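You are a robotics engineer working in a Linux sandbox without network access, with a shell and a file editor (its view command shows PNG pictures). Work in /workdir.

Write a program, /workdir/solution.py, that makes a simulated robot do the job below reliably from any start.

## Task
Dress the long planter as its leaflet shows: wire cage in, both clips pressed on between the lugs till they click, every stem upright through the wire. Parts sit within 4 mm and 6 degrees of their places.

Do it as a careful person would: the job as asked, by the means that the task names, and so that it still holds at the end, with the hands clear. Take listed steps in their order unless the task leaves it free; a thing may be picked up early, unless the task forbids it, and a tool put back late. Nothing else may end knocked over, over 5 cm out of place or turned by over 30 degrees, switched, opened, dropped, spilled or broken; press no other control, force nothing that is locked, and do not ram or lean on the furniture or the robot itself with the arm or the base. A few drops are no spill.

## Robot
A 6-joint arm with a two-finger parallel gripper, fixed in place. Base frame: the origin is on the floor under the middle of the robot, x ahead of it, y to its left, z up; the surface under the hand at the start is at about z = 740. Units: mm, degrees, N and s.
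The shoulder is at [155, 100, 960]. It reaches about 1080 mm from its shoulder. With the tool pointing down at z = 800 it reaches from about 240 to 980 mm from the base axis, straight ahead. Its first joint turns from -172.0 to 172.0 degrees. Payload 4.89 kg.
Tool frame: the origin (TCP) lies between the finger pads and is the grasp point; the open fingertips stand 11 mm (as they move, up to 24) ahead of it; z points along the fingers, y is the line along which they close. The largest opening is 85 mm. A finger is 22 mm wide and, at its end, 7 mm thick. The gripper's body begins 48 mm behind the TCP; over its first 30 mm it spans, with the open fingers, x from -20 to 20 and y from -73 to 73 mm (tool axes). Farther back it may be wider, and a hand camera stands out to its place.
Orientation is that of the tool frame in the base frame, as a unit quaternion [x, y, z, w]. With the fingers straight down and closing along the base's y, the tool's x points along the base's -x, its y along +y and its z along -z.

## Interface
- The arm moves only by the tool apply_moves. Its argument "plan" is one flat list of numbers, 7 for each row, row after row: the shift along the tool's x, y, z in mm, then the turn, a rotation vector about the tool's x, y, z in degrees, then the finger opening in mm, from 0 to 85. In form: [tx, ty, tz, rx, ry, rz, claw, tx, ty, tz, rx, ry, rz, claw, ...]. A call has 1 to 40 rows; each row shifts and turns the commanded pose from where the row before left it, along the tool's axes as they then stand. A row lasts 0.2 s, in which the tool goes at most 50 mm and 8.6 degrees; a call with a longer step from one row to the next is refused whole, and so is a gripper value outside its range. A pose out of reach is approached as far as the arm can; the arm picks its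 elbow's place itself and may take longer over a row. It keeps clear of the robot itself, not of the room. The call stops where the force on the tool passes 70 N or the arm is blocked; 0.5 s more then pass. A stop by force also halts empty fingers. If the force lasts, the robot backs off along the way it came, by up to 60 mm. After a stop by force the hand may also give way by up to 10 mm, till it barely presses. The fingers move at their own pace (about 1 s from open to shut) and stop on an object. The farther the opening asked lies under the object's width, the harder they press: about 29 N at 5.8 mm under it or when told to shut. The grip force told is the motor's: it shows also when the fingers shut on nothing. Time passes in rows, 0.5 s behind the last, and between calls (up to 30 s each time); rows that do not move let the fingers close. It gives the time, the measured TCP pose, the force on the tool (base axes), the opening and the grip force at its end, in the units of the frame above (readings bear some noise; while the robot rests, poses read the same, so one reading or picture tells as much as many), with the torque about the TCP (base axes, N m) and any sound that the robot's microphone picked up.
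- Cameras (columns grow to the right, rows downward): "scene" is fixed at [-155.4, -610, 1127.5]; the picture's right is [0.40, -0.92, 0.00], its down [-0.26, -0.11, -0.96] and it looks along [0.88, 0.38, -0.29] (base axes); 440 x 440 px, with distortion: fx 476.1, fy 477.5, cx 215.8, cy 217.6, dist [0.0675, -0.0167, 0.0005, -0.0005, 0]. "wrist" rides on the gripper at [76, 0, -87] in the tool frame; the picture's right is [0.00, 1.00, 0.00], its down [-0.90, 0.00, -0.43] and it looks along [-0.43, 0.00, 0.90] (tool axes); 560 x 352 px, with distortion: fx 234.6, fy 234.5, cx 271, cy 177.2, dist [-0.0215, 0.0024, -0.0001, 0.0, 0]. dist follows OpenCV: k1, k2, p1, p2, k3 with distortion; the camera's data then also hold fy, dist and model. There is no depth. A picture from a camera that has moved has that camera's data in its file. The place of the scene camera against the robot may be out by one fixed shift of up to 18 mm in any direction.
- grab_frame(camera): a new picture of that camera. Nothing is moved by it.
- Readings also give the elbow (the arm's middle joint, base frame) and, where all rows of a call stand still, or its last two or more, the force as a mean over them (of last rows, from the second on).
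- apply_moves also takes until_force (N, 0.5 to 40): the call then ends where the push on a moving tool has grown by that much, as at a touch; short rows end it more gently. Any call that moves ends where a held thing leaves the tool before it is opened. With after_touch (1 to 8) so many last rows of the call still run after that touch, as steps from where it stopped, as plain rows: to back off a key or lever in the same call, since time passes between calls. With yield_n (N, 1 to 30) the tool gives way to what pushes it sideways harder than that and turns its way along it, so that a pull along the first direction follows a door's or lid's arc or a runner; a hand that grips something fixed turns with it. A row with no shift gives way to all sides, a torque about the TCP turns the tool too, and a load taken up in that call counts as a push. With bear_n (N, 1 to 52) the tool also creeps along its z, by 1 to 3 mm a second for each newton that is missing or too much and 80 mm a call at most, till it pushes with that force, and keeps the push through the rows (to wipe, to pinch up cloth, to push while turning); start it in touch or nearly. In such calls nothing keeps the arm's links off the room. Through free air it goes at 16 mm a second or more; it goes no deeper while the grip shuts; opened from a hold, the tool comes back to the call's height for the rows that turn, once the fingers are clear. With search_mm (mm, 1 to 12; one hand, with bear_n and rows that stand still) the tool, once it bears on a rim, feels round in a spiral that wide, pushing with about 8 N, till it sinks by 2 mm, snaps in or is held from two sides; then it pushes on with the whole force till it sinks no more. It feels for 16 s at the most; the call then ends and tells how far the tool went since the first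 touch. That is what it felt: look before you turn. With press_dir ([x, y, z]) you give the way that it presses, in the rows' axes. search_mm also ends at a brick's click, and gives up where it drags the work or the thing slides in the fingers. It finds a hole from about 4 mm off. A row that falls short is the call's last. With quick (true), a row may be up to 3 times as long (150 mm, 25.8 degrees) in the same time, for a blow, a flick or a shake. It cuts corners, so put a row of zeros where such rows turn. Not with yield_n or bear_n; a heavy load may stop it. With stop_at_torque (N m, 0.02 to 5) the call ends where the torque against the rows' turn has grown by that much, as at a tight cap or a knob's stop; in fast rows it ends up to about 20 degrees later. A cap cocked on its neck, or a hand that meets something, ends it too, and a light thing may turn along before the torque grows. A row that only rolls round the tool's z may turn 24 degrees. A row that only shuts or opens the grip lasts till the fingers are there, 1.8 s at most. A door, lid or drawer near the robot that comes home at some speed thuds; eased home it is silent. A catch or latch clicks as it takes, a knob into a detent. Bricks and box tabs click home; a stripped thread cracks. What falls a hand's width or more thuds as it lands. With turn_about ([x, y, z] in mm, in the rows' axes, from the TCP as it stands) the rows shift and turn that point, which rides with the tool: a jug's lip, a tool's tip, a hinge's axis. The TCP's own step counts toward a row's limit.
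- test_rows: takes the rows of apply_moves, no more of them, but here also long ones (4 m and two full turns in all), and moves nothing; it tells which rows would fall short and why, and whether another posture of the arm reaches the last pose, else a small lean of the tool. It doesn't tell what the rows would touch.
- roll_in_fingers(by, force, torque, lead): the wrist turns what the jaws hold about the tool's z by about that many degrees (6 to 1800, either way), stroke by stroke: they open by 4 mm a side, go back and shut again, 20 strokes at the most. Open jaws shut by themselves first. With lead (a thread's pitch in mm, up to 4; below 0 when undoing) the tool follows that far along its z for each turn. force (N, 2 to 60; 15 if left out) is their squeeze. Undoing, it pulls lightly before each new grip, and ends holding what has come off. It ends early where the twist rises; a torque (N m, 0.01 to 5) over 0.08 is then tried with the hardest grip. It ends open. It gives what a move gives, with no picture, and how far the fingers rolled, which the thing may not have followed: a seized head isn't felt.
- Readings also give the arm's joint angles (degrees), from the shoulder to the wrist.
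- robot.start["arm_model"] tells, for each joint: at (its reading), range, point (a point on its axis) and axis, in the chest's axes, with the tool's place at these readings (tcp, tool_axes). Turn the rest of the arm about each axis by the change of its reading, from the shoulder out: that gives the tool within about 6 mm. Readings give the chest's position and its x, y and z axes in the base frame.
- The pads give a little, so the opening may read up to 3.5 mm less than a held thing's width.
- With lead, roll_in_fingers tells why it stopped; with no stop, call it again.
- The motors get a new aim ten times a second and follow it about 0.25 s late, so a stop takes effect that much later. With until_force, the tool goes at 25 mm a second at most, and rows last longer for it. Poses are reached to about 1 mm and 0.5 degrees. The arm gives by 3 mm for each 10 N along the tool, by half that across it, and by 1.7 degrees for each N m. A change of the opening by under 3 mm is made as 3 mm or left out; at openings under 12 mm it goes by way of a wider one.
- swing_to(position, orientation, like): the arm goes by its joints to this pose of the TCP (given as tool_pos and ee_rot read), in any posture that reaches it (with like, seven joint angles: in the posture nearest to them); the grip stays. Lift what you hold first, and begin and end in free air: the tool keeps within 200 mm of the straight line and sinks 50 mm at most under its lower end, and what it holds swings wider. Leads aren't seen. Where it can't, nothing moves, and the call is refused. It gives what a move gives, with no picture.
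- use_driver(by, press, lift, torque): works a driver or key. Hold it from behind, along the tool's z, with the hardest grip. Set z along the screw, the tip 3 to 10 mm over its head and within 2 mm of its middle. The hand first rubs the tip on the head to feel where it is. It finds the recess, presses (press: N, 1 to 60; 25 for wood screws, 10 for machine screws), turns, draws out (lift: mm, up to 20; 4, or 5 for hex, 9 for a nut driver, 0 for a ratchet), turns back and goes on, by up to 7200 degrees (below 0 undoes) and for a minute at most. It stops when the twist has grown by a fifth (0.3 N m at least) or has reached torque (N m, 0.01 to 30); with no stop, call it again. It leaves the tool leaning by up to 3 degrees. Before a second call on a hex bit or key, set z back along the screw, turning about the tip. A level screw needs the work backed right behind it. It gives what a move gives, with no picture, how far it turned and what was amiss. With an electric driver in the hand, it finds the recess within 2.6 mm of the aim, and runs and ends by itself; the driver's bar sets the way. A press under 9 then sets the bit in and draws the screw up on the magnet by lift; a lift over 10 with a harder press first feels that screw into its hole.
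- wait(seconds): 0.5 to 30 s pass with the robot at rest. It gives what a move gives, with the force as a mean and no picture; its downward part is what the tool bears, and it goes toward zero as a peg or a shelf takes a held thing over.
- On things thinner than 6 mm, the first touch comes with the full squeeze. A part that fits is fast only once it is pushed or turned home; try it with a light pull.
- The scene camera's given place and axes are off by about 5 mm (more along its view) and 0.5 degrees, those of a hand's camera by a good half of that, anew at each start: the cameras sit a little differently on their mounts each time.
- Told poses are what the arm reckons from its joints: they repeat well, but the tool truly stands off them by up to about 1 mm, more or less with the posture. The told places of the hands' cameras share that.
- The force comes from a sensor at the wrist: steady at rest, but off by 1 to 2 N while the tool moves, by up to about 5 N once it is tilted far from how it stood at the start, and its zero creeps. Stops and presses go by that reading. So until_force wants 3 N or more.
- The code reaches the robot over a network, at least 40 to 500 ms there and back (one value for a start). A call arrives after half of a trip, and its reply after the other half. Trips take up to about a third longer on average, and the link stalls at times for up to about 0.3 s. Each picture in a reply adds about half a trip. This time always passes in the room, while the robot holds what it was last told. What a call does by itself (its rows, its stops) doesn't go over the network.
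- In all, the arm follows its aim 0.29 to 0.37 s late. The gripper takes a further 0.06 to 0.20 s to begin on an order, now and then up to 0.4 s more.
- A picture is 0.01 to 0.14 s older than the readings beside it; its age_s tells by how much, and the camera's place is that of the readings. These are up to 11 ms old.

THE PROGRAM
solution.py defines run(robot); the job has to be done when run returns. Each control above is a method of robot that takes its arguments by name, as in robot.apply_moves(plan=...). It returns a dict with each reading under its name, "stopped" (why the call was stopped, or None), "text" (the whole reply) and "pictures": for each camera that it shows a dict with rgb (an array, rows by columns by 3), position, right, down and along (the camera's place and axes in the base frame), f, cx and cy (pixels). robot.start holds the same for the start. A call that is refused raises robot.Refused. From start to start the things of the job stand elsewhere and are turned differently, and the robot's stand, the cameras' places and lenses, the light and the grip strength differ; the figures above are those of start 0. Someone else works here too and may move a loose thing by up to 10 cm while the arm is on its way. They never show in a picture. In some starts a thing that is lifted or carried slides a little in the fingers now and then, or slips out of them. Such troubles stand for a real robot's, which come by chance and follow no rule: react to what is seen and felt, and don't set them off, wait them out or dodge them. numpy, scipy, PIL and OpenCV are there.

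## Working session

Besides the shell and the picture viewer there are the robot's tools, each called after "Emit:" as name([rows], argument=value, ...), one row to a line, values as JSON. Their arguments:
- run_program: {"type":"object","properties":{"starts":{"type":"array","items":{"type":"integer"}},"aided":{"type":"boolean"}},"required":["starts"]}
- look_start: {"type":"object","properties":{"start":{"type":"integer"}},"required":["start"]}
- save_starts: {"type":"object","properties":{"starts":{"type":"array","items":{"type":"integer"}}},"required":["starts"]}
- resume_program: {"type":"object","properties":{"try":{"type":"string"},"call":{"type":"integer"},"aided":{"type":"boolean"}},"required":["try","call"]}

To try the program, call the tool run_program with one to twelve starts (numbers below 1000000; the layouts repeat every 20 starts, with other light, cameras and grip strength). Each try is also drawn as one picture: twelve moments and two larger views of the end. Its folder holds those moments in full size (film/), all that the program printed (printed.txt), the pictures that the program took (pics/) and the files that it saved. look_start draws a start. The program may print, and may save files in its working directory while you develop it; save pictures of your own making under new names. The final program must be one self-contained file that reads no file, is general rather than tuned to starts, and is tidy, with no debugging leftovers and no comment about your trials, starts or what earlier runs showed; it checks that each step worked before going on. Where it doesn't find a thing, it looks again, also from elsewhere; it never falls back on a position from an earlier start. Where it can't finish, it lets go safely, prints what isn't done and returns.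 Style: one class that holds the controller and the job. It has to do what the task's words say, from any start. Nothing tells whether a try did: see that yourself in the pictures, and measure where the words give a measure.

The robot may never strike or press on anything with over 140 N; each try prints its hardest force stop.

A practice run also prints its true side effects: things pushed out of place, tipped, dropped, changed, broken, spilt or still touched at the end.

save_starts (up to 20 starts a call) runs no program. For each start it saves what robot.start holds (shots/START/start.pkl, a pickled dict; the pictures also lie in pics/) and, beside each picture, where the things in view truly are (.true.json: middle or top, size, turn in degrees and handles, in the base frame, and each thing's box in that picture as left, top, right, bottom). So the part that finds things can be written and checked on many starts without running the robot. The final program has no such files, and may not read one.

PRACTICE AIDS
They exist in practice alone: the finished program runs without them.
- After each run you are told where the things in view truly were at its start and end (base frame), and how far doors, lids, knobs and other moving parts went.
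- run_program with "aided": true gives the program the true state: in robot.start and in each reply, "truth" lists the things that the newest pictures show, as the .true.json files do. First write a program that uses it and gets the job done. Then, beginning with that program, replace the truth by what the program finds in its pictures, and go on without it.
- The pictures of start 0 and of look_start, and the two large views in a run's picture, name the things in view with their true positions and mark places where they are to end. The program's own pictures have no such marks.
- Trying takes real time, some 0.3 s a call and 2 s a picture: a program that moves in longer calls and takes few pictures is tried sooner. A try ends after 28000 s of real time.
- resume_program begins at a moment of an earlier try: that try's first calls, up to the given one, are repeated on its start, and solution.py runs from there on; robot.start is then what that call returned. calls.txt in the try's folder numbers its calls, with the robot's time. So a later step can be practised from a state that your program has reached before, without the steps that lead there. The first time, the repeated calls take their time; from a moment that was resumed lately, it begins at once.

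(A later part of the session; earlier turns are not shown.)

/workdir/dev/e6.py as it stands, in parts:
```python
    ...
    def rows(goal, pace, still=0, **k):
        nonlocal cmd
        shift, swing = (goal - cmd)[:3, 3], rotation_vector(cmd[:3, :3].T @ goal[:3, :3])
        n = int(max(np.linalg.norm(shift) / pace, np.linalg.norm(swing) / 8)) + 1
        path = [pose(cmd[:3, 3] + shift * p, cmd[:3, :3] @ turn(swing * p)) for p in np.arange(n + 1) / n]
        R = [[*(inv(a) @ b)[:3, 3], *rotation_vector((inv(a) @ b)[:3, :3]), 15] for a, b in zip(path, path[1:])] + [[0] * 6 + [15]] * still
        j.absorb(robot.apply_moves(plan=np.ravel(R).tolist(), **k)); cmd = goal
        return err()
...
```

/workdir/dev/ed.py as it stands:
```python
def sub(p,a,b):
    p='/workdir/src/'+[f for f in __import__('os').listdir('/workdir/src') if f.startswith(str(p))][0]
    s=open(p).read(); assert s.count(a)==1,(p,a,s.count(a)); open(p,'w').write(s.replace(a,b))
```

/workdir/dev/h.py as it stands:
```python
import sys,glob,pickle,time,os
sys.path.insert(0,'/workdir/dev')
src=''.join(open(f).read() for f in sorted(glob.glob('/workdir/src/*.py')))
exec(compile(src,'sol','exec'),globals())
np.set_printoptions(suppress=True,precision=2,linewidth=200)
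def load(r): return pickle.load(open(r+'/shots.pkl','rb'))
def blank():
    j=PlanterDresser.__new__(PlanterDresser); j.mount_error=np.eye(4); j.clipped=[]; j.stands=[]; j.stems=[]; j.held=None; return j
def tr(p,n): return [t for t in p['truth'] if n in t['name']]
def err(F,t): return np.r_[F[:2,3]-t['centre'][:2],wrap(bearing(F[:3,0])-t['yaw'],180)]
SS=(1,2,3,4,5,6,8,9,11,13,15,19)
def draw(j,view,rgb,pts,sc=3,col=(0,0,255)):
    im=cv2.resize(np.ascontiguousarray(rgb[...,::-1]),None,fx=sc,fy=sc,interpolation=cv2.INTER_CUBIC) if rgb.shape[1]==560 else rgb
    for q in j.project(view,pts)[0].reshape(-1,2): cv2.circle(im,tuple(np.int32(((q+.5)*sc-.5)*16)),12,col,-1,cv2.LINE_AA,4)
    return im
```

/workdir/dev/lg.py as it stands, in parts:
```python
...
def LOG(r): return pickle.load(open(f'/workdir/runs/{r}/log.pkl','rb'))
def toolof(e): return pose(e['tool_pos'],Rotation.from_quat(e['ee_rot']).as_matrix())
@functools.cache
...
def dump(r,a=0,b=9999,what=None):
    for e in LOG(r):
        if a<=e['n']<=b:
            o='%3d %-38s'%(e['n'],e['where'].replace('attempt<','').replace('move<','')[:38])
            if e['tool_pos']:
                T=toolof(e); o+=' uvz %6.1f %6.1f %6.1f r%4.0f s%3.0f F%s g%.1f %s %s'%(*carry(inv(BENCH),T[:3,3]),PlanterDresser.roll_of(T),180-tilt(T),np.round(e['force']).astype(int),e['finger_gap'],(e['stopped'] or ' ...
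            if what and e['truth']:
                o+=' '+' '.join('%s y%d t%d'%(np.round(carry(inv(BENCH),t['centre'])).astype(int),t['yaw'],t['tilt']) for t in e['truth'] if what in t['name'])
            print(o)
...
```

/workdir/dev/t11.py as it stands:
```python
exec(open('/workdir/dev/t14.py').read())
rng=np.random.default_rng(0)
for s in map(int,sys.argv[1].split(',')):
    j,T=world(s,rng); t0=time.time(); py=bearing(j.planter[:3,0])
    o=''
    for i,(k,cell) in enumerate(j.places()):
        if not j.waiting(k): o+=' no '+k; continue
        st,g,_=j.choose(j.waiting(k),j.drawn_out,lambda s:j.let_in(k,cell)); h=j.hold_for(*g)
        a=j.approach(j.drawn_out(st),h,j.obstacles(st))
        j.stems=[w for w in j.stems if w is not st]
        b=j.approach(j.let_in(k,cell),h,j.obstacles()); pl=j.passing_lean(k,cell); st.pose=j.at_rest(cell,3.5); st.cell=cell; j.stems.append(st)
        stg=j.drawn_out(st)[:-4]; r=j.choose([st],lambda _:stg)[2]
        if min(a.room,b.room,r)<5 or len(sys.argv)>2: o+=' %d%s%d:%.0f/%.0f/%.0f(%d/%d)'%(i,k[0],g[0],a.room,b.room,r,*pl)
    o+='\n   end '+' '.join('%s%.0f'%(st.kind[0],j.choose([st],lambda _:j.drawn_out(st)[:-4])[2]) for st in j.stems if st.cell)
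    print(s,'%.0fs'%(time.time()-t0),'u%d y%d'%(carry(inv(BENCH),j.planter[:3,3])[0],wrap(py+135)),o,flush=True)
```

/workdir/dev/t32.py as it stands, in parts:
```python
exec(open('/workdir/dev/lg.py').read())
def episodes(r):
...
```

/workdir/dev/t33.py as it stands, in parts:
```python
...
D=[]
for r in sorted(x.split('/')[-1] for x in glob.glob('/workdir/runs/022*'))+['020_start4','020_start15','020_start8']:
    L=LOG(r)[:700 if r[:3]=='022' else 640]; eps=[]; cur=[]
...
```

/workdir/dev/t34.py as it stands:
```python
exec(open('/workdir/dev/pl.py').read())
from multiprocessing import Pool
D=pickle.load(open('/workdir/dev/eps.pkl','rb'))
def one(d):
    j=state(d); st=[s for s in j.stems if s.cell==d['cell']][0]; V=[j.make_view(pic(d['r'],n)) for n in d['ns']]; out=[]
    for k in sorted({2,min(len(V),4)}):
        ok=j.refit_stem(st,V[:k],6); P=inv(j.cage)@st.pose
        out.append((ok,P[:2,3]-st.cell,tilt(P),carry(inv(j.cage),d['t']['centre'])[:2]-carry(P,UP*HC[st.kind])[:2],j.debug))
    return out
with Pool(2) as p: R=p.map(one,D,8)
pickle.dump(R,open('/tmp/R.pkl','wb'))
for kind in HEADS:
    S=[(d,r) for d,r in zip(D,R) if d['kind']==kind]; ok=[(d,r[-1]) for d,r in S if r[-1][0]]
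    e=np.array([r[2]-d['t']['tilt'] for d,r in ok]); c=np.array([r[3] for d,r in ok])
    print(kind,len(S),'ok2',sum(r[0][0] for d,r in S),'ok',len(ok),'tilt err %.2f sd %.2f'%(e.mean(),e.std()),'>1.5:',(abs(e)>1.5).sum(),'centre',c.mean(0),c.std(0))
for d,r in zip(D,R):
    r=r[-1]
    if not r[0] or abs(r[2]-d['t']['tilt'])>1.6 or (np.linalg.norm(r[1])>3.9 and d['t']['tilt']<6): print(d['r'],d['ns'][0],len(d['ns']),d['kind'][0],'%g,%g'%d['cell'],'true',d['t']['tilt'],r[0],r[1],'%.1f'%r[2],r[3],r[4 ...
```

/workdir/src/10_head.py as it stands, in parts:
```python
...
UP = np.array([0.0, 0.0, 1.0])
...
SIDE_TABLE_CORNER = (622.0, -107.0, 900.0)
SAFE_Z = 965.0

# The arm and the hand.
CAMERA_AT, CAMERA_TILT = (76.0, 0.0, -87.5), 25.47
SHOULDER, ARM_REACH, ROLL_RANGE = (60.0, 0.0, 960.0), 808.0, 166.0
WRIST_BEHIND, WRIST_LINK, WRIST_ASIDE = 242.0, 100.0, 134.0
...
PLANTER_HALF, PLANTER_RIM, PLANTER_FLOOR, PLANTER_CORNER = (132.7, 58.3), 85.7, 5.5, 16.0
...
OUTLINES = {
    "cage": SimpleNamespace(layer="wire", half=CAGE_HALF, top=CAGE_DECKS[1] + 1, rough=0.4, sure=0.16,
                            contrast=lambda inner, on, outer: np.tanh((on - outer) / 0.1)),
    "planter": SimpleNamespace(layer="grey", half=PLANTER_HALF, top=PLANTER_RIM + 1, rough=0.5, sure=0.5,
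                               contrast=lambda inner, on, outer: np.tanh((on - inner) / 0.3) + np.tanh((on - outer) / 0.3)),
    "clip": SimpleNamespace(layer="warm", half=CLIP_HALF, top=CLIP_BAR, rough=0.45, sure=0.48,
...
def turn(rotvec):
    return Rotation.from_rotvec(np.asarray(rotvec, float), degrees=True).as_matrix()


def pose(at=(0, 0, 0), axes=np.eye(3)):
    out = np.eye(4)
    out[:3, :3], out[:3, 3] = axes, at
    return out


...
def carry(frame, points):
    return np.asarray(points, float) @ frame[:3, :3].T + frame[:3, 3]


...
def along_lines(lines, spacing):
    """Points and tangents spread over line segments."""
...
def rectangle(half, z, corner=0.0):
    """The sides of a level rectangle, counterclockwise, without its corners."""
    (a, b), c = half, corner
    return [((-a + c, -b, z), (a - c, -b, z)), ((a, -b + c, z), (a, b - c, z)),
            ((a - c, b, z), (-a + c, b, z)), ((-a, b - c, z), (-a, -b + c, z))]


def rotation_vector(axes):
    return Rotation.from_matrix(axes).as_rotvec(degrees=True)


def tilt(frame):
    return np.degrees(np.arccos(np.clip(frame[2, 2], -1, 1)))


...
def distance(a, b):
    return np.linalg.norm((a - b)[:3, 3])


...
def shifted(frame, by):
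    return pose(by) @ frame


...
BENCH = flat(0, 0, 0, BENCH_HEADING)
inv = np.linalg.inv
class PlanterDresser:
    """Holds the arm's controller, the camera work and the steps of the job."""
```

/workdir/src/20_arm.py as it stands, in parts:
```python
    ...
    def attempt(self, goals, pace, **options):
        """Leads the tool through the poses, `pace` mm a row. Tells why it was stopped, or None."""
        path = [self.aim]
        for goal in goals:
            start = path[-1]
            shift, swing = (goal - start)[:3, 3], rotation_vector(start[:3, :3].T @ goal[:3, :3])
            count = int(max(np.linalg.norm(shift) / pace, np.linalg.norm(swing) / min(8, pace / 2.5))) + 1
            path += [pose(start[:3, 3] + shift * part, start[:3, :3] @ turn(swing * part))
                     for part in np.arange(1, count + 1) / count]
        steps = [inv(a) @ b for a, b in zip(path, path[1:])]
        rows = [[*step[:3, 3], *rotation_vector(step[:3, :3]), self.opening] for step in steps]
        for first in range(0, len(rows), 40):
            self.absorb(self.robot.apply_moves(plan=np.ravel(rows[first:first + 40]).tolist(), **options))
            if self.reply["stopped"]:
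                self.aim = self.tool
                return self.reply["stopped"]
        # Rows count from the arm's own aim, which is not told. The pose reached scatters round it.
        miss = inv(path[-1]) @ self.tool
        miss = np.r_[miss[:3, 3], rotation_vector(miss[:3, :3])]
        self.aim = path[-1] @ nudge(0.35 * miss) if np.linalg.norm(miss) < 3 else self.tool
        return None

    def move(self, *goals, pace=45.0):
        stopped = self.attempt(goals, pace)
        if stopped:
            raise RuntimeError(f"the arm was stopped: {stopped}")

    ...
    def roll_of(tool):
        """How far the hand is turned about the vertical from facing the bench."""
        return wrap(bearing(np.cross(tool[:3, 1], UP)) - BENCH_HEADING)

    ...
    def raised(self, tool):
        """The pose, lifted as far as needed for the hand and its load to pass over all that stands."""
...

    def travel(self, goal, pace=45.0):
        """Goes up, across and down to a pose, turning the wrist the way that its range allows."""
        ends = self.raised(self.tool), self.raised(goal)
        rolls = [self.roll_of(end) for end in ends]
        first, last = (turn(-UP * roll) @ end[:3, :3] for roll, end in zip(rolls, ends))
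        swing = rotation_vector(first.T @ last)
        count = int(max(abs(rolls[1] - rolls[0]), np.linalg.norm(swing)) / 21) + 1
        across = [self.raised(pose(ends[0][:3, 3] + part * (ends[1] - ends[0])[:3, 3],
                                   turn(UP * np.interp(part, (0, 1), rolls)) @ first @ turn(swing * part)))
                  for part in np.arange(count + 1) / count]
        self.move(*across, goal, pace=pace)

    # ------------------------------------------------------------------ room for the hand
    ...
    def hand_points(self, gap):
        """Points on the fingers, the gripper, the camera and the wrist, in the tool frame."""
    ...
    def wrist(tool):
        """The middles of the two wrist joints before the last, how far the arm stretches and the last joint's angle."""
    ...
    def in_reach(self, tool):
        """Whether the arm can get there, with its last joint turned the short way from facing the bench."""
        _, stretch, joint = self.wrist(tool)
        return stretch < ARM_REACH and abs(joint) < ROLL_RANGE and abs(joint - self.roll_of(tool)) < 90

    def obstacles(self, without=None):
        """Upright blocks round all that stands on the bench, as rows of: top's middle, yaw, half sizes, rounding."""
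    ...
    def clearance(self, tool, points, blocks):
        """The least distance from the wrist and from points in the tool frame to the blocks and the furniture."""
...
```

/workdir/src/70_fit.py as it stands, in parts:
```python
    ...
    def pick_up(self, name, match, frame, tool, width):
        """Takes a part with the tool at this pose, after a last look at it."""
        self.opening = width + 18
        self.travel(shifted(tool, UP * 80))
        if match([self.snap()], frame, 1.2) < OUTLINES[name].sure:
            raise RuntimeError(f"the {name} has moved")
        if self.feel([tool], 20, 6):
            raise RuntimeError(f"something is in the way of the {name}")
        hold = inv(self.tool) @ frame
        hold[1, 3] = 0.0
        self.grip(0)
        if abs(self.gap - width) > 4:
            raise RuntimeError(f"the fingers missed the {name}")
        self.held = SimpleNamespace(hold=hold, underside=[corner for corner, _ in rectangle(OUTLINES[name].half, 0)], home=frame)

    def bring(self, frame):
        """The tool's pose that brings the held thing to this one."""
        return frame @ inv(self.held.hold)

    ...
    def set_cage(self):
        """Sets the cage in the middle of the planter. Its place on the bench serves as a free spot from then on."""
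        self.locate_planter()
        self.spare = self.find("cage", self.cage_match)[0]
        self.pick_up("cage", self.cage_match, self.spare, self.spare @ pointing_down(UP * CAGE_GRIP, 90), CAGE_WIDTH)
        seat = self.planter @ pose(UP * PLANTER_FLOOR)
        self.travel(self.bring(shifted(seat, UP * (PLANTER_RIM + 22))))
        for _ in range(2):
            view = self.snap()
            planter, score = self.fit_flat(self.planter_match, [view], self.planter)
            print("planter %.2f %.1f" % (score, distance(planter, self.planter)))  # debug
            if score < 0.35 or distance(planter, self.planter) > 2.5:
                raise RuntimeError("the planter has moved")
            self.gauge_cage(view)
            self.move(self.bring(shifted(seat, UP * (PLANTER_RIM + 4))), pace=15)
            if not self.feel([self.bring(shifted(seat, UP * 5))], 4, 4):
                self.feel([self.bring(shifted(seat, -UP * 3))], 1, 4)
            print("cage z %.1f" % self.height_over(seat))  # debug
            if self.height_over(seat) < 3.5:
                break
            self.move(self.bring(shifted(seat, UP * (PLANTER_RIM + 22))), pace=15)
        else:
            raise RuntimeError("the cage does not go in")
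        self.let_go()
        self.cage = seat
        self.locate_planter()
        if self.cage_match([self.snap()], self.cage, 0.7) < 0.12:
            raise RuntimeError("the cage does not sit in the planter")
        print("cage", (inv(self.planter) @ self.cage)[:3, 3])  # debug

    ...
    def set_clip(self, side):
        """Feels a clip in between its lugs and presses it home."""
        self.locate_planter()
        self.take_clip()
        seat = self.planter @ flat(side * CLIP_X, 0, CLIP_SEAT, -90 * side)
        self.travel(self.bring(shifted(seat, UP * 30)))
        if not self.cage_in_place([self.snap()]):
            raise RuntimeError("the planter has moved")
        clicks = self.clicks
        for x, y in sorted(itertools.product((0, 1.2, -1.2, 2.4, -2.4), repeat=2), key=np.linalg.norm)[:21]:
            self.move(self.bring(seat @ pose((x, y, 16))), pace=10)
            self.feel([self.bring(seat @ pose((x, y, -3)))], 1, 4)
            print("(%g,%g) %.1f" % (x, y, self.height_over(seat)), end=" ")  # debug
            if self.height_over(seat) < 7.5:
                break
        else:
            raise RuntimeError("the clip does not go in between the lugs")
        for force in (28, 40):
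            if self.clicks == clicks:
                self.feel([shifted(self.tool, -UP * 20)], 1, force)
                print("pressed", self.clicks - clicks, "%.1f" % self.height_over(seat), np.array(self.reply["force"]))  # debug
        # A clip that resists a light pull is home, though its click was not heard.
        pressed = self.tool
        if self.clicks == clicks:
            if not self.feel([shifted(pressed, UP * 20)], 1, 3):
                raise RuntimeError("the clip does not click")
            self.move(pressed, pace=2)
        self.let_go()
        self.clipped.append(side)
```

View /workdir/v/a.png

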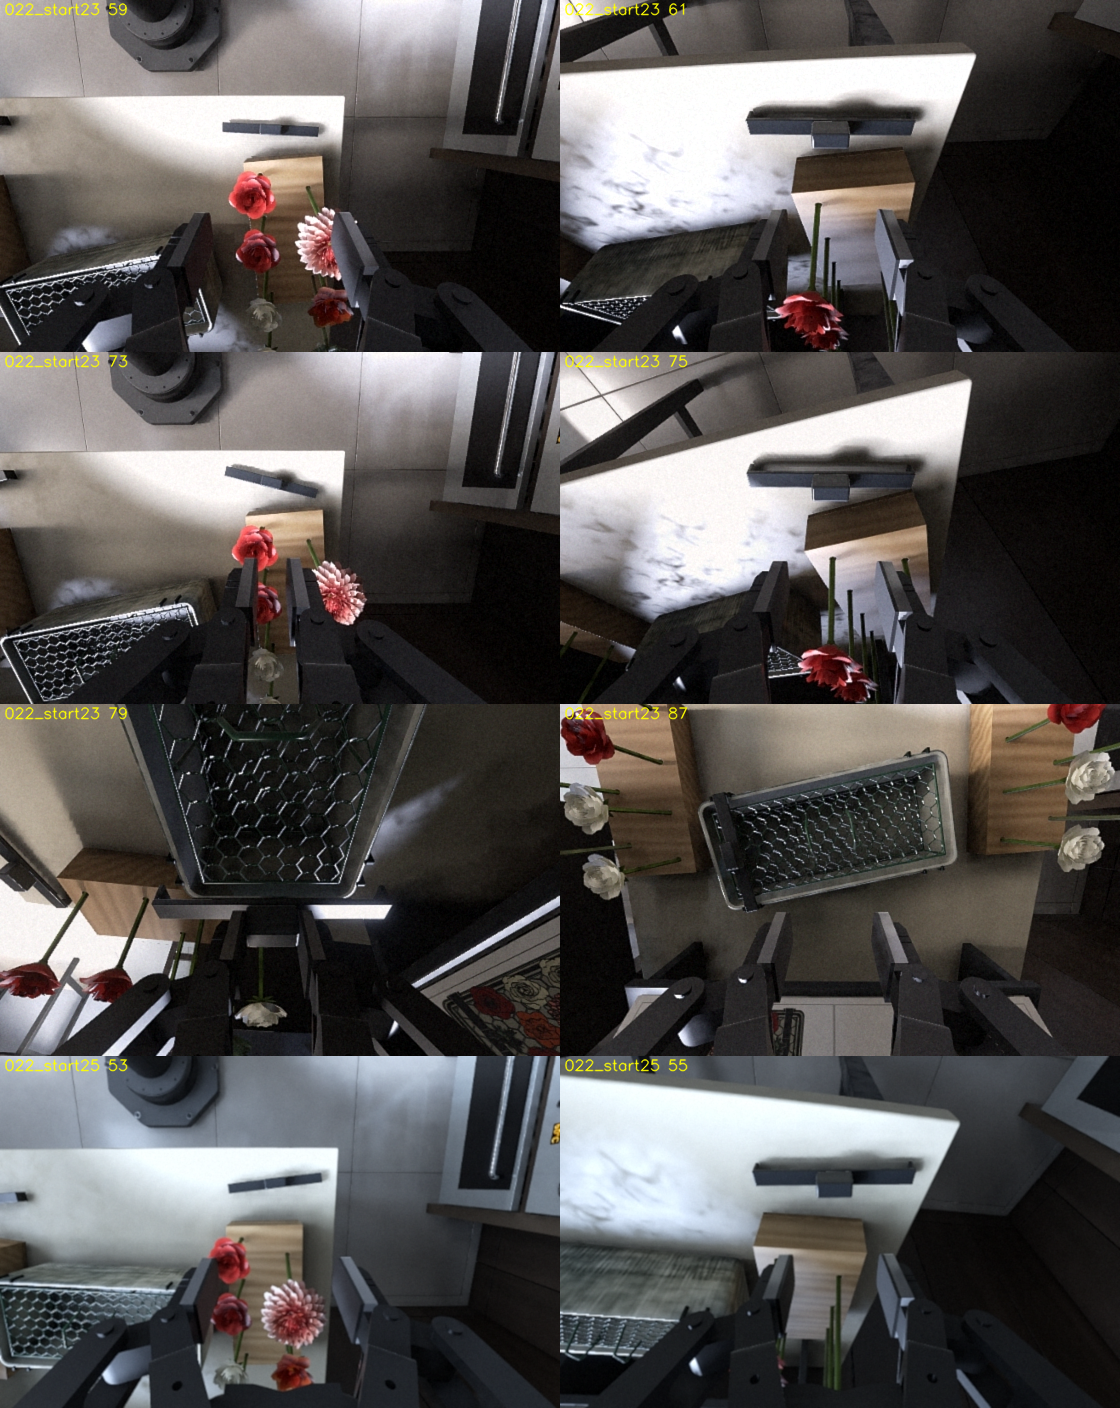

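```bash
cd /workdir && cat > dev/t35.py <<'EOF'
exec(open('/workdir/dev/lg.py').read())
import collections
# stretch statistics over all runs and shortfall
for r in sorted(x.split('/')[-1] for x in glob.glob('/workdir/runs/022*')):
    L=LOG(r); rows=[]
    for i,e in enumerate(L[:-1]):
        if e['tool_pos']:
            T=toolof(e); rows.append((PlanterDresser.wrist(T)[1],e['n'],e['where'][:50]))
    rows.sort()
    print(r,[(int(a),b,c.replace('attempt<','').replace('move<','')[:28]) for a,b,c in rows[:3]])
EOF
python3 dev/t35.py; cat runs/022_start31/out.txt | tail -n +14 | head -30 | cut -c1-220
```

```text
022_start20 [(162, 364, 'travel<take_stem<plant<persi'), (175, 365, 'feel<take_stem<plant<persist'), (189, 400, 'travel<gauge_stem<set_stem<p')]
022_start21 [(192, 390, 'travel<take_stem<plant<persi'), (195, 371, 'travel<gauge_stem<set_stem<p'), (196, 345, 'travel<gauge_stem<set_stem<p')]
022_start22 [(207, 482, 'travel<gauge_stem<set_stem<p'), (207, 456, 'travel<gauge_stem<set_stem<p'), (209, 485, 'gauge_stem<set_stem<plant<pe')]
022_start23 [(195, 639, 'travel<gauge_stem<set_stem<p'), (196, 642, 'gauge_stem<set_stem<plant<pe'), (197, 640, 'feel<gauge_stem<set_stem<pla')]
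022_start24 [(170, 373, 'travel<take_stem<plant<persi'), (181, 374, 'feel<take_stem<plant<persist'), (198, 337, 'travel<gauge_stem<set_stem<p')]
022_start25 [(243, 71, 'grip<pick_up<take_clip<set_c'), (244, 70, 'feel<pick_up<take_clip<set_c'), (263, 68, 'travel<pick_up<take_clip<set')]
022_start26 [(186, 267, 'travel<gauge_stem<set_stem<p'), (188, 537, 'travel<gauge_stem<set_stem<p'), (188, 270, 'gauge_stem<set_stem<plant<pe')]
022_start27 [(204, 389, 'travel<gauge_stem<set_stem<p'), (205, 336, 'travel<gauge_stem<set_stem<p'), (206, 392, 'gauge_stem<set_stem<plant<pe')]
022_start28 [(166, 378, 'travel<take_stem<plant<persi'), (179, 379, 'feel<take_stem<plant<persist'), (207, 383, 'travel<gauge_stem<set_stem<p')]
022_start29 [(206, 71, 'grip<pick_up<take_clip<set_c'), (206, 70, 'feel<pick_up<take_clip<set_c'), (229, 68, 'travel<pick_up<take_clip<set')]
022_start30 [(160, 365, 'travel<take_stem<plant<persi'), (172, 366, 'feel<take_stem<plant<persist'), (191, 370, 'travel<gauge_stem<set_stem<p')]
022_start31 [(145, 392, 'travel<measure_stem<next_ste'), (145, 394, 'travel<measure_stem<next_ste'), (145, 396, 'travel<measure_stem<next_ste')]
[0.56 0.6 0.61] (0,0) 10.9 (0,1.2) 12.7 (0,-1.2) 1.0 pressed 1 -0.3 [-3.  -0.9  1.8]
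find planter 0.83 0.6
d 45 room 22 gauge 1.5 [1.8 0. ] -0.6 [0.44 0.5 0.50] room 18 0/0 [ 0.4 -0.5  0.1] [0.34 0.3 0.58] => d 2 [ 0.8 -0. ] 4.4 -104 True
o 45 room 20 gauge 1.5 [ 2.8 -0.5] -0.6 [0.37 0.7 0.59] room 12 0/4 [-1.5  1.4  0.2] [0.30 0.3 0.53] => o 4 [-3.7  4.2] 7.9 -46 False
reset True 11 o 45 room 12 [-0.1 -0.6  0. ] [0.31 0.2 0.54] => o 2 [ 0.3 -1.8] 2.9 -101 True
o 35 room 9 gauge 1.4 [1.5 0. ] -0.6 [0.42 0.6 0.63] room 6 150/4 [-0.1  0.1  0.5] [0.32 0.3 0.62] => o 2 [-0.1 -2.2] 1.8 -79 True
s 45 room 21 gauge 1.3 [ 1.8 -0.5] -0.6 [0.40 0.8 0.46] room 8 0/0 [0.1 0.5 1.3] [0.38 0.1 0.61] => s 2 [-1.9 -0.6] 3.8 -78 True
s 35 room 5 gauge 1.3 [1.2 1.5] -0.3 [0.40 0.7 0.62] room 6 0/0 [0.4 1.1 0. ] [0.36 0.3 0.59] => s 2 [-0.2  0.6] 4.1 -92 True
w 45 room 20 gauge 1.5 [ 0.5 -0.2] -0.4 [0.35 0.6 0.60] room 12 0/0 [-0.1  0.7  0.2] [0.27 0.2 0.56] => w 3 [-0.3  1.5] 2.7 86 True
w 55 room 20 gauge 1.7 [1. 0.] -0.3 [0.35 0.3 0.42] room 3 270/8 [-0.6  0.6 -0. ] [0.30 0.2 0.62] => w 2 [ 0.3 -0.9] 3.3 -93 True
w 45 room 20 gauge 1.5 [0. 0.] -0.4 [0.37 0.9 0.65] room 12 0/0 [0.4 0.2 0.2] [0.25 0.8 0.55] => w 2 [0.  0.3] 3.6 96 True
w 45 room 11 gauge 1.5 [ 0.8 -0.8] -0.4 [0.34 0.7 0.47] room 1 240/8 [-0.5  0.5  0.2] [0.26 0.7 0.59] => w 2 [ 0.  -0.5] 3.4 -103 True
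r 55 room 30 gauge 1.7 [-0.2 -1. ] -0.5 [0.22 0.7 0.59] room 5 0/4 [-0.   0.1  0.4] [0.22 0.4 0.54] => r 2 [-1.2  1.2] 2.5 72 True
r 55 room 30 gauge 1.7 [ 0.5 -0.5] -0.3 [0.34 1.6 0.65] room 5 150/4 [-0.4 -0.2  0.5] [0.23 0.8 0.45] => r 2 [ 0.5 -0.7] 4.6 99 True
r 55 room 31 gap 14.7
the red stem at 67.5, -39: the fingers missed the stem
stems doosswwwwrr
the red stem at 67.5, -39: no red stem is to be found
stems doosswwwwrr
the red stem at 67.5, -39: no red stem is to be found
stems doosswwwwrr
the red stem at 67.5, -39: no red stem is to be found
stems doosswwwwrr
the red stem at -67.5, -39: no red stem is to be found
stems doosswwwwrr
the red stem at -67.5, -39: no red stem is to be found
stems doosswwwwrr
the red stem at -67.5, -39: no red stem is to be found
stems doosswwwwrr
the red stem at -67.5, -39: no red stem is to be found
```

```bash
cd /workdir && python3 - <<'EOF'
exec(open('/workdir/dev/lg.py').read())
for r,a,b in (('022_start31',378,396),('022_start30',362,372)):
  for e in LOG(r)[a:b]:
    if e['tool_pos']:
        T=toolof(e); W,st,jt=PlanterDresser.wrist(T); out=carry(T,-WRIST_BEHIND*UP)-SHOULDER
        print(e['n'],e['where'].replace('attempt<','').replace('move<','')[:30],carry(inv(BENCH),T[:3,3]).round(),'r%d s%d'%(PlanterDresser.roll_of(T),180-tilt(T)),'stretch %d joint %d'%(st,jt),'radial %d'%np.hypot(*out[:2]),out.round(),e['stopped'])
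EOF
python3 - <<'EOF'
import pickle
d=pickle.load(open('/workdir/shots/0/start.pkl','rb')); print(d['arm_model']); print(d.keys())
EOF
```

```text
379 travel<measure_stem<stands_wel [684. 155. 991.] r75 s31 stretch 547 joint 88 radial 609 [ 423. -438.  236.] None
381 travel<measure_stem<next_stem< [473. -54. 991.] r44 s32 stretch 356 joint 94 radial 387 [ 107. -372.  236.] None
383 travel<measure_stem<next_stem< [472.  88. 990.] r-45 s32 stretch 316 joint -40 radial 365 [ 337. -144.  236.] None
385 travel<take_stem<plant<persist [479.  15. 951.] r0 s52 stretch 153 joint 25 radial 247 [ 152. -195.  140.] None
386 feel<take_stem<plant<persist<d [479.  15. 950.] r-1 s52 stretch 152 joint 24 radial 247 [ 152. -195.  138.] None
387 feel<take_stem<plant<persist<d [507.  15. 875.] r-1 s52 stretch 171 joint 21 radial 275 [ 172. -215.   64.] stopped in row 24: the force on the tool changed by as much as was asked; the commanded pose now lies on the row's line, as far along as the tool got
388 grip<take_stem<plant<persist<d [507.  15. 875.] r-1 s52 stretch 171 joint 21 radial 275 [ 172. -215.   64.] None
389 take_stem<plant<persist<dress [486.  15. 883.] r-1 s52 stretch 145 joint 23 radial 254 [ 157. -200.   72.] None
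390 travel<measure_stem<next_stem< [486.  14. 891.] r-1 s52 stretch 145 joint 23 radial 254 [ 157. -200.   80.] None
392 travel<measure_stem<next_stem< [486.  14. 891.] r-1 s52 stretch 145 joint 23 radial 254 [ 157. -200.   80.] None
394 travel<measure_stem<next_stem< [486.  14. 891.] r-1 s52 stretch 145 joint 23 radial 254 [ 157. -200.   80.] None
396 travel<measure_stem<next_stem< [486.  14. 891.] r-1 s52 stretch 145 joint 23 radial 254 [ 157. -200.   80.] None
363 travel<measure_stem<next_stem< [484. -30. 990.] r45 s31 stretch 352 joint 90 radial 386 [ 133. -363.  236.] None
365 travel<take_stem<plant<persist [489.  40. 948.] r-1 s52 stretch 160 joint 19 radial 254 [ 177. -182.  134.] None
366 feel<take_stem<plant<persist<d [508.  40. 874.] r-1 s52 stretch 172 joint 17 radial 272 [ 191. -195.   60.] None
367 feel<take_stem<plant<persist<d [537.  40. 852.] r-1 s52 stretch 208 joint 15 radial 301 [ 211. -215.   38.] None
368 grip<take_stem<plant<persist<d [537.  41. 852.] r-1 s52 stretch 208 joint 14 radial 301 [ 212. -215.   38.] None
369 take_stem<plant<persist<dress [541.  38. 942.] r-1 s52 stretch 215 joint 15 radial 305 [ 212. -220.  128.] None
370 travel<gauge_stem<set_stem<pla [457. 225. 868.] r0 s54 stretch 191 joint -5 radial 280 [280. -27.  47.] None
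371 feel<gauge_stem<set_stem<plant [458. 224. 852.] r0 s54 stretch 195 joint -5 radial 281 [280. -28.  32.] None
372 feel<gauge_stem<set_stem<plant [457. 223. 845.] r0 s54 stretch 195 joint -5 radial 279 [279. -28.  25.] stopped in row 15: the force on the tool changed by as much as was asked; the commanded pose now lies on the row's line, as far along as the tool got
{'at': [-43.48, -14.63, 0.0, 106.49, 91.86, 90.03, -43.5], 'range': [[-170.0, 170.0], [-95.0, 112.0], [0.0, 0.0], [2.0, 164.0], [-66.0, 273.0], [-170.0, 170.0], [-175.0, 175.0]], 'point': [[60.0, 0.0, 0.0], [155.0, 100.1, 0.0], [155.0, 100.1, 0.0], [-13.1, 79.0, 411.2], [271.2, -190.6, 398.5], [358.6, -98.5, 398.5], [431.1, -167.3, 298.6]], 'axis': [[0.0, 0.0, 1.0], [0.6881, 0.7257, 0.0], [0.0, 0.0, 0.0], [0.6881, 0.7257, 0.0], [-0.6881, -0.7257, 0.0], [-0.7257, 0.6881, -0.0001], [-0.0003, -0.0005, -1.0]], 'slides': [False, False, False, False, False, False, False], 'tcp': [431.1, -167.4, 156.5], 'tool_axes': [[-1.0, -0.0005, 0.0003], [-0.0005, 1.0, -0.0005], [-0.0003, -0.0005, -1.0]]}
dict_keys(['stopped', 'text', 'time_s', 'tool_pos', 'ee_rot', 'force', 'wrist_torque', 'finger_gap', 'finger_force', 'joint angles', 'elbow', 'chest position', 'chest axes', 'pictures', 'arm_model'])
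```

```bash
cd /workdir && cat > /tmp/e.py <<'EOF'
exec(open('/workdir/dev/ed.py').read())
sub(10,'SHOULDER, ARM_REACH, ROLL_RANGE = (60.0, 0.0, 960.0), 808.0, 166.0','SHOULDER, ARM_STRETCH, ROLL_RANGE = (60.0, 0.0, 960.0), (170.0, 808.0), 166.0')
sub(10,'SAFE_Z = 965.0\n','SAFE_Z, CARRY_LIFT, CARRY_ROOM = 965.0, 22.0, 14.0\n')
sub(20,'return stretch < ARM_REACH and abs','return ARM_STRETCH[0] < stretch < ARM_STRETCH[1] and abs')
sub(20,'''                return self.reply["stopped"]
''','''                return self.reply["stopped"]
            if distance(self.tool, path[min(first + 40, len(rows))]) > 8:
                self.aim = self.tool
                raise RuntimeError("the arm fell short of a pose")
''')
sub(20,'''    def travel(self, goal, pace=45.0):
        """Goes up, across and down to a pose, turning the wrist the way that its range allows."""
        ends = self.raised(self.tool), self.raised(goal)
        rolls = [self.roll_of(end) for end in ends]
        first, last = (turn(-UP * roll) @ end[:3, :3] for roll, end in zip(rolls, ends))
        swing = rotation_vector(first.T @ last)
        count = int(max(abs(rolls[1] - rolls[0]), np.linalg.norm(swing)) / 21) + 1
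        across = [self.raised(pose(ends[0][:3, 3] + part * (ends[1] - ends[0])[:3, 3],
                                   turn(UP * np.interp(part, (0, 1), rolls)) @ first @ turn(swing * part)))
                  for part in np.arange(count + 1) / count]
        self.move(*across, goal, pace=pace)
''','''    def between(self, start, end, shift, angle):
        """Poses on the line between two, at most this far apart, with the wrist turning the way that its range allows."""
        rolls = self.roll_of(start), self.roll_of(end)
        first, last = turn(-UP * rolls[0]) @ start[:3, :3], turn(-UP * rolls[1]) @ end[:3, :3]
        swing = rotation_vector(first.T @ last)
        count = int(max(np.ptp(rolls) / angle, np.linalg.norm(swing) / angle, distance(start, end) / shift)) + 1
        return [pose(start[:3, 3] + part * (end - start)[:3, 3], turn(UP * np.interp(part, (0, 1), rolls)) @ first @ turn(swing * part))
                for part in np.arange(count + 1) / count]

    def travel(self, goal):
        """Goes up, across and down to a pose."""
        self.move(*map(self.raised, self.between(self.raised(self.tool), self.raised(goal), 130, 21)), goal)

    def ferry(self, *goals):
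        """Carries the held part by way of the poses, no higher than it has to be, so that it cannot fall far."""
        points = np.vstack([self.hand_points(round(self.gap)), carry(self.held.hold, self.held.underside)])
        blocks, start = self.obstacles(), shifted(self.tool, UP * CARRY_LIFT)
        room = min(CARRY_ROOM, max(self.clearance(start, points, blocks) - 2, 2))
        path = [tool for ends in zip((start, *goals), goals) for tool in self.between(*ends, 24, 7.5)[:-1]]
        lifts = [next((lift for lift in range(0, 250, 10) if self.clearance(shifted(tool, UP * lift), points, blocks) > room), 250)
                 for tool in path]
        lifts = ndimage.maximum_filter1d(lifts, 3)
        self.move(*[shifted(tool, UP * lift) for tool, lift in zip(path, lifts)], goals[-1], pace=25)
''')
sub(70,'underside=[corner for corner, _ in rectangle(OUTLINES[name].half, 0)], home=frame)','underside=along_lines(rectangle(OUTLINES[name].half, 0), 7)[0], home=frame)')
sub(70,'        self.travel(self.bring(shifted(seat, UP * (PLANTER_RIM + 22))))\n        for _','        self.ferry(self.bring(shifted(seat, UP * (PLANTER_RIM + 22))))\n        for _')
sub(70,'''        self.travel(self.bring(shifted(seat, UP * 30)))
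''','''        to_free_spot = BENCH[:3, 1] * (BENCH[:3, 1] @ (self.spare - self.tool)[:3, 3])
        self.ferry(shifted(self.tool, to_free_spot + UP * CARRY_LIFT), self.bring(shifted(seat, UP * 30)))
''')
EOF
python3 /tmp/e.py && grep -n "travel(.*pace" src/*.py; cat dev/t14.py | head -30; time python3 dev/t11.py 0,3,4,8,11
```

```text
exec(open('/workdir/dev/h.py').read())
import json
def things(s):
    T={}
    for f in glob.glob(f'/workdir/shots/{s}/pics/*.true.json'):
        d=json.load(open(f)); d=d if isinstance(d,list) else d.get('things',d)
        for t in d: T[t['name'],tuple(t['centre'])]=t
    return list(T.values())
def world(s,rng):
    T=things(s); j=blank()
    p=[t for t in T if 'planter' in t['name']][0]; j.planter=facing_away(flat(*p['centre'][:2],740,p['yaw'])); j.cage=j.planter@pose(UP*5.5)
    for t in T:
        for k in HEADS:
            if k in t['name']:
                ax=unit(UP+.052*heading(rng.uniform(0,360))); j.stems.append(SimpleNamespace(kind=k,cell=None,missed=[],pose=standing(np.array([*t['centre'][:2],745])-ax*[1,1,0]*HEADS[k][-1][0]/2,ax,0)))
    j.note_stands()
    return j,T
def why(j,tool,gap,without=None):
    B=j.obstacles(without); P=j.hand_points(round(gap)); out=[]
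    W=np.vstack([carry(tool,P)]+[q+60*AROUND for q in j.wrist(tool)[0]]); L=carry(inv(tool),W)
    for i,(x,y,z,yaw,a,b,r) in enumerate(B):
        n=W-(x,y,z); al=np.abs(n[:,0]*np.cos(yaw)+n[:,1]*np.sin(yaw))-a; ac=np.abs(n[:,1]*np.cos(yaw)-n[:,0]*np.sin(yaw))-b
        d=outside(outside(al,ac)-r,n[:,2]); k=d.argmin(); out.append((d[k],np.round(carry(inv(BENCH),(x,y,z))),r,np.round(L[k])))
    o=min(out,key=lambda o:o[0]); return 'furn %.0f blk %.0f %s r%.0f hand %s'%(j.clearance(tool,P,[]),*o)
0 42s u693 y-14  6w45:20/1/1(270/8) 8w45:20/3/3(270/8) 9r48:20/5/3(0/0)
   end d-2 o-2 o-2 s9 s9 w-13 w-1 w-8 w-0 r3 r5 r6 r5
3 42s u692 y12  6w45:20/3/2(270/8) 8w45:5/3/3(270/8)
   end d-3 o-6 o-2 s9 s9 w-15 w-1 w-11 w-1 r5 r5 r6 r5
4 41s u685 y-15  6w45:24/1/1(270/8) 8w65:23/3/3(270/8) 9r55:26/6/2(0/0)
   end d-2 o-2 o-1 s9 s9 w-12 w0 w-7 w0 r2 r5 r6 r6
8 37s u671 y10  4s35:1/6/9(0/0) 6w45:24/3/3(270/8) 8w45:19/3/3(270/8)
   end d-5 o-6 o-2 s9 s9 w-12 w-1 w-8 w-1 r5 r5 r6 r6
11 38s u671 y0  6w45:18/3/3(270/8) 8w45:20/3/3(270/8)
   end d-6 o-5 o-6 s9 s9 w-10 w-1 w-11 w-1 r5 r5 r6 r6
real	3m20.002s
user	3m20.069s
sys	0m0.080s
```

```bash
cd /workdir && time python3 dev/t34.py; cat dev/t32.py
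```

```text
dahlia 23 ok2 23 ok 23 tilt err 0.21 sd 0.27 >1.5: 0 centre [0.08 0.09] [0.78 0.51]
orange 54 ok2 52 ok 54 tilt err 0.08 sd 0.39 >1.5: 0 centre [0.08 0.08] [1.03 0.83]
sprig 45 ok2 35 ok 41 tilt err -0.12 sd 0.68 >1.5: 1 centre [-0.33  1.65] [1.63 1.59]
white 92 ok2 82 ok 89 tilt err -0.03 sd 0.61 >1.5: 1 centre [0.08 0.16] [0.85 0.74]
red 85 ok2 79 ok 83 tilt err -0.27 sd 0.75 >1.5: 4 centre [-0.01  0.21] [0.66 0.79]
022_start21 407 2 r 67.5,-39 true 4 True [-0.02 -2.04] 1.8 [ 0.43 -0.66] [0.19 0.27]
022_start23 203 5 s 90,0 true 3 False [ 0.  -1.2] 3.5 [-4.28  1.56] [0.12 0.09 0.08 0.08]
022_start23 222 5 s 90,0 true 7 False [ 0.  -1.2] 3.5 [-3.16 -0.15] [0.12 0.07 0.09 0.06]
022_start23 651 5 w 22.5,-39 true 4 False [-0.  -1.2] 3.5 [0.28 1.03] [0.28 0.03 0.13 0.14]
022_start26 197 5 s 90,0 true 3 False [ 0.  -1.2] 3.5 [-1.11 -0.8 ] [0.19 0.07 0.17 0.06]
022_start26 303 2 w -22.5,39 true 2 True [-0.28  3.38] 0.3 [0.45 1.11] [0.26 0.38]
022_start26 327 5 w -22.5,-39 true 2 False [-0.  -1.2] 3.5 [-1.35  1.07] [0.11 0.19 0.42 0.08]
022_start26 517 5 r 67.5,-39 true 3 False [ 0.  -1.2] 3.5 [-0.4  -0.19] [0.26 0.08 0.03 0.1 ]
022_start28 446 3 s 90,0 true 4 True [-0.15 -3.85] 1.8 [-0.29  3.09] [0.12 0.16 0.17]
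022_start30 358 2 r 67.5,39 true 4 True [0.99 3.01] 1.6 [-0.49  0.72] [0.34 0.38]
022_start30 455 5 w 22.5,-39 true 3 False [4.23 0.22] 1.3 [-6.06 -2.96] [0.   0.25 0.22 0.4 ]
022_start30 470 2 r 67.5,39 true 4 True [-1.67  2.93] 1.4 [-0.11  0.71] [0.3  0.33]
022_start31 653 5 s 90,0 true 4 False [-2.3 -0.5] 3.8 [-0.39  3.28] [0.41 0.41 0.39 0.42]
020_start15 449 5 r 67.5,-39 true 3 False [-0.  -1.5] 3.0 [ 0.07 -0.22] [0.36 0.12 0.46 0.26]
020_start8 190 5 o 45,0 true 5 True [2.78 3.34] 6.2 [ 0.42 -0.16] [0.35 0.28 0.32 0.39]
exec(open('/workdir/dev/lg.py').read())
def episodes(r):
    """runs of measure_stem pictures under stands_well"""
    L=LOG(r); out=[]; cur=[]
    for i,e in enumerate(L):
        if e['where'].startswith('snap<measure_stem<stands_well'):
            if cur and np.abs(state(L[cur[-1]]).cage-state(e).cage).max()>0: out.append(cur); cur=[]
            cur.append(i)
        elif 'stands_well' not in e['where'] and cur: out.append(cur); cur=[]
    return out+([cur] if cur else [])
def draw_ep(r,ns,cell,sc=3):
    L=LOG(r); j=state(L[ns[0]-1]); st=[s for s in j.stems if s.cell and np.allclose(s.cell,cell)][0]
    views=[j.make_view(pic(r,n)) for n in ns]; p0=st.pose.copy()
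    for k in range(2,len(ns)+1):
        ok=j.refit_stem(st,views[:k],6); P=inv(j.cage)@st.pose
        print(k,ok,P[:2,3]-cell,'%.1f'%tilt(P),*j.debug)
    ims=[]
    for n,v in zip(ns,views):
        im=cv2.resize(np.ascontiguousarray(pic(r,n)['rgb'][...,::-1]),None,fx=sc,fy=sc,interpolation=cv2.INTER_CUBIC)
        im=np.uint8(255*(im/255.)**.6)
        h=j.bare_heights(st)[::3]; pts=carry(st.pose,h[:,None]*UP); seen=j.visible(v.told[:3,3],pts,st); q=(j.project(v,pts)[0]+.5)*sc-.5
        for a,s in zip(q,seen): cv2.circle(im,tuple(np.int32(a)),1,(0,0,255) if s else (255,0,0),-1)
        c=np.int32(q.mean(0)); x,y=np.clip(c-(170,230),0,None); im=im[y:y+460,x:x+340]; im=np.pad(im,((0,460-im.shape[0]),(0,340-im.shape[1]),(0,0)))
        ims.append(label(im,str(n)))
    return ims
if sys.argv[0].endswith('t32.py'):
    ims=[]
    for a in sys.argv[1:]:
        r,n,c=a.split(':'); ep=[e for e in episodes(r) if e[0]+1>=int(n)][0][:5]; print(r,[i+1 for i in ep])
        o=draw_ep(r,[i+1 for i in ep],eval(c)); ims+=o+[o[0]*0]*(5-len(o))
    sheet(ims,5)
real	0m37.453s
user	1m6.558s
sys	0m6.036s
```

```bash
cd /workdir && python3 dev/t32.py 022_start23:203:90,0 022_start26:327:-22.5,-39 022_start26:517:67.5,-39
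```

```text
022_start23 [203, 205, 207, 209, 211]
2 False [ 0.  -1.2] 3.5 [0.12 0.11] [64. 65.] 0.6164945269354469
3 False [ 0.  -1.2] 3.5 [0.12 0.11 0.08] [64. 65. 65.] 0.6164685947095572
4 False [ 0.  -1.2] 3.5 [0.12 0.09 0.08 0.08] [65. 65. 65. 64.] 0.6124384872186014
5 True [-6.08 -2.54] 1.7 [0.12 0.09 0.08 0.07 0.07] [65. 65. 65. 64. 64.] 0.6124855884261409
022_start26 [327, 329, 331, 333, 335]
2 False [-0.  -1.2] 3.5 [0.07 0.2 ] [36. 43.] 44.72666069245091
3 False [-0.  -1.2] 3.5 [0.11 0.19 0.41] [44. 43. 23.] 2.555538400930099
4 False [-0.  -1.2] 3.5 [0.11 0.19 0.42 0.08] [45. 43. 23. 33.] 2.551242760729266
5 False [-0.  -1.2] 3.5 [0.1  0.19 0.41 0.08 0.  ] [43. 43. 23. 33.  0.] 2.5563243813140297
022_start26 [517, 520, 522, 525, 527]
2 False [ 0.  -1.2] 3.5 [0.27 0.08] [29. 35.] 44.741217389134576
3 False [ 0.  -1.2] 3.5 [0.26 0.08 0.03] [29. 36. 35.] 44.74121207816444
4 False [ 0.  -1.2] 3.5 [0.26 0.08 0.03 0.1 ] [29. 36. 35. 17.] 44.74119768036886
5 False [ 0.  -1.2] 3.5 [0.25 0.08 0.02 0.06 0.34] [30. 32. 36. 31. 17.] 3.958601031369278
```

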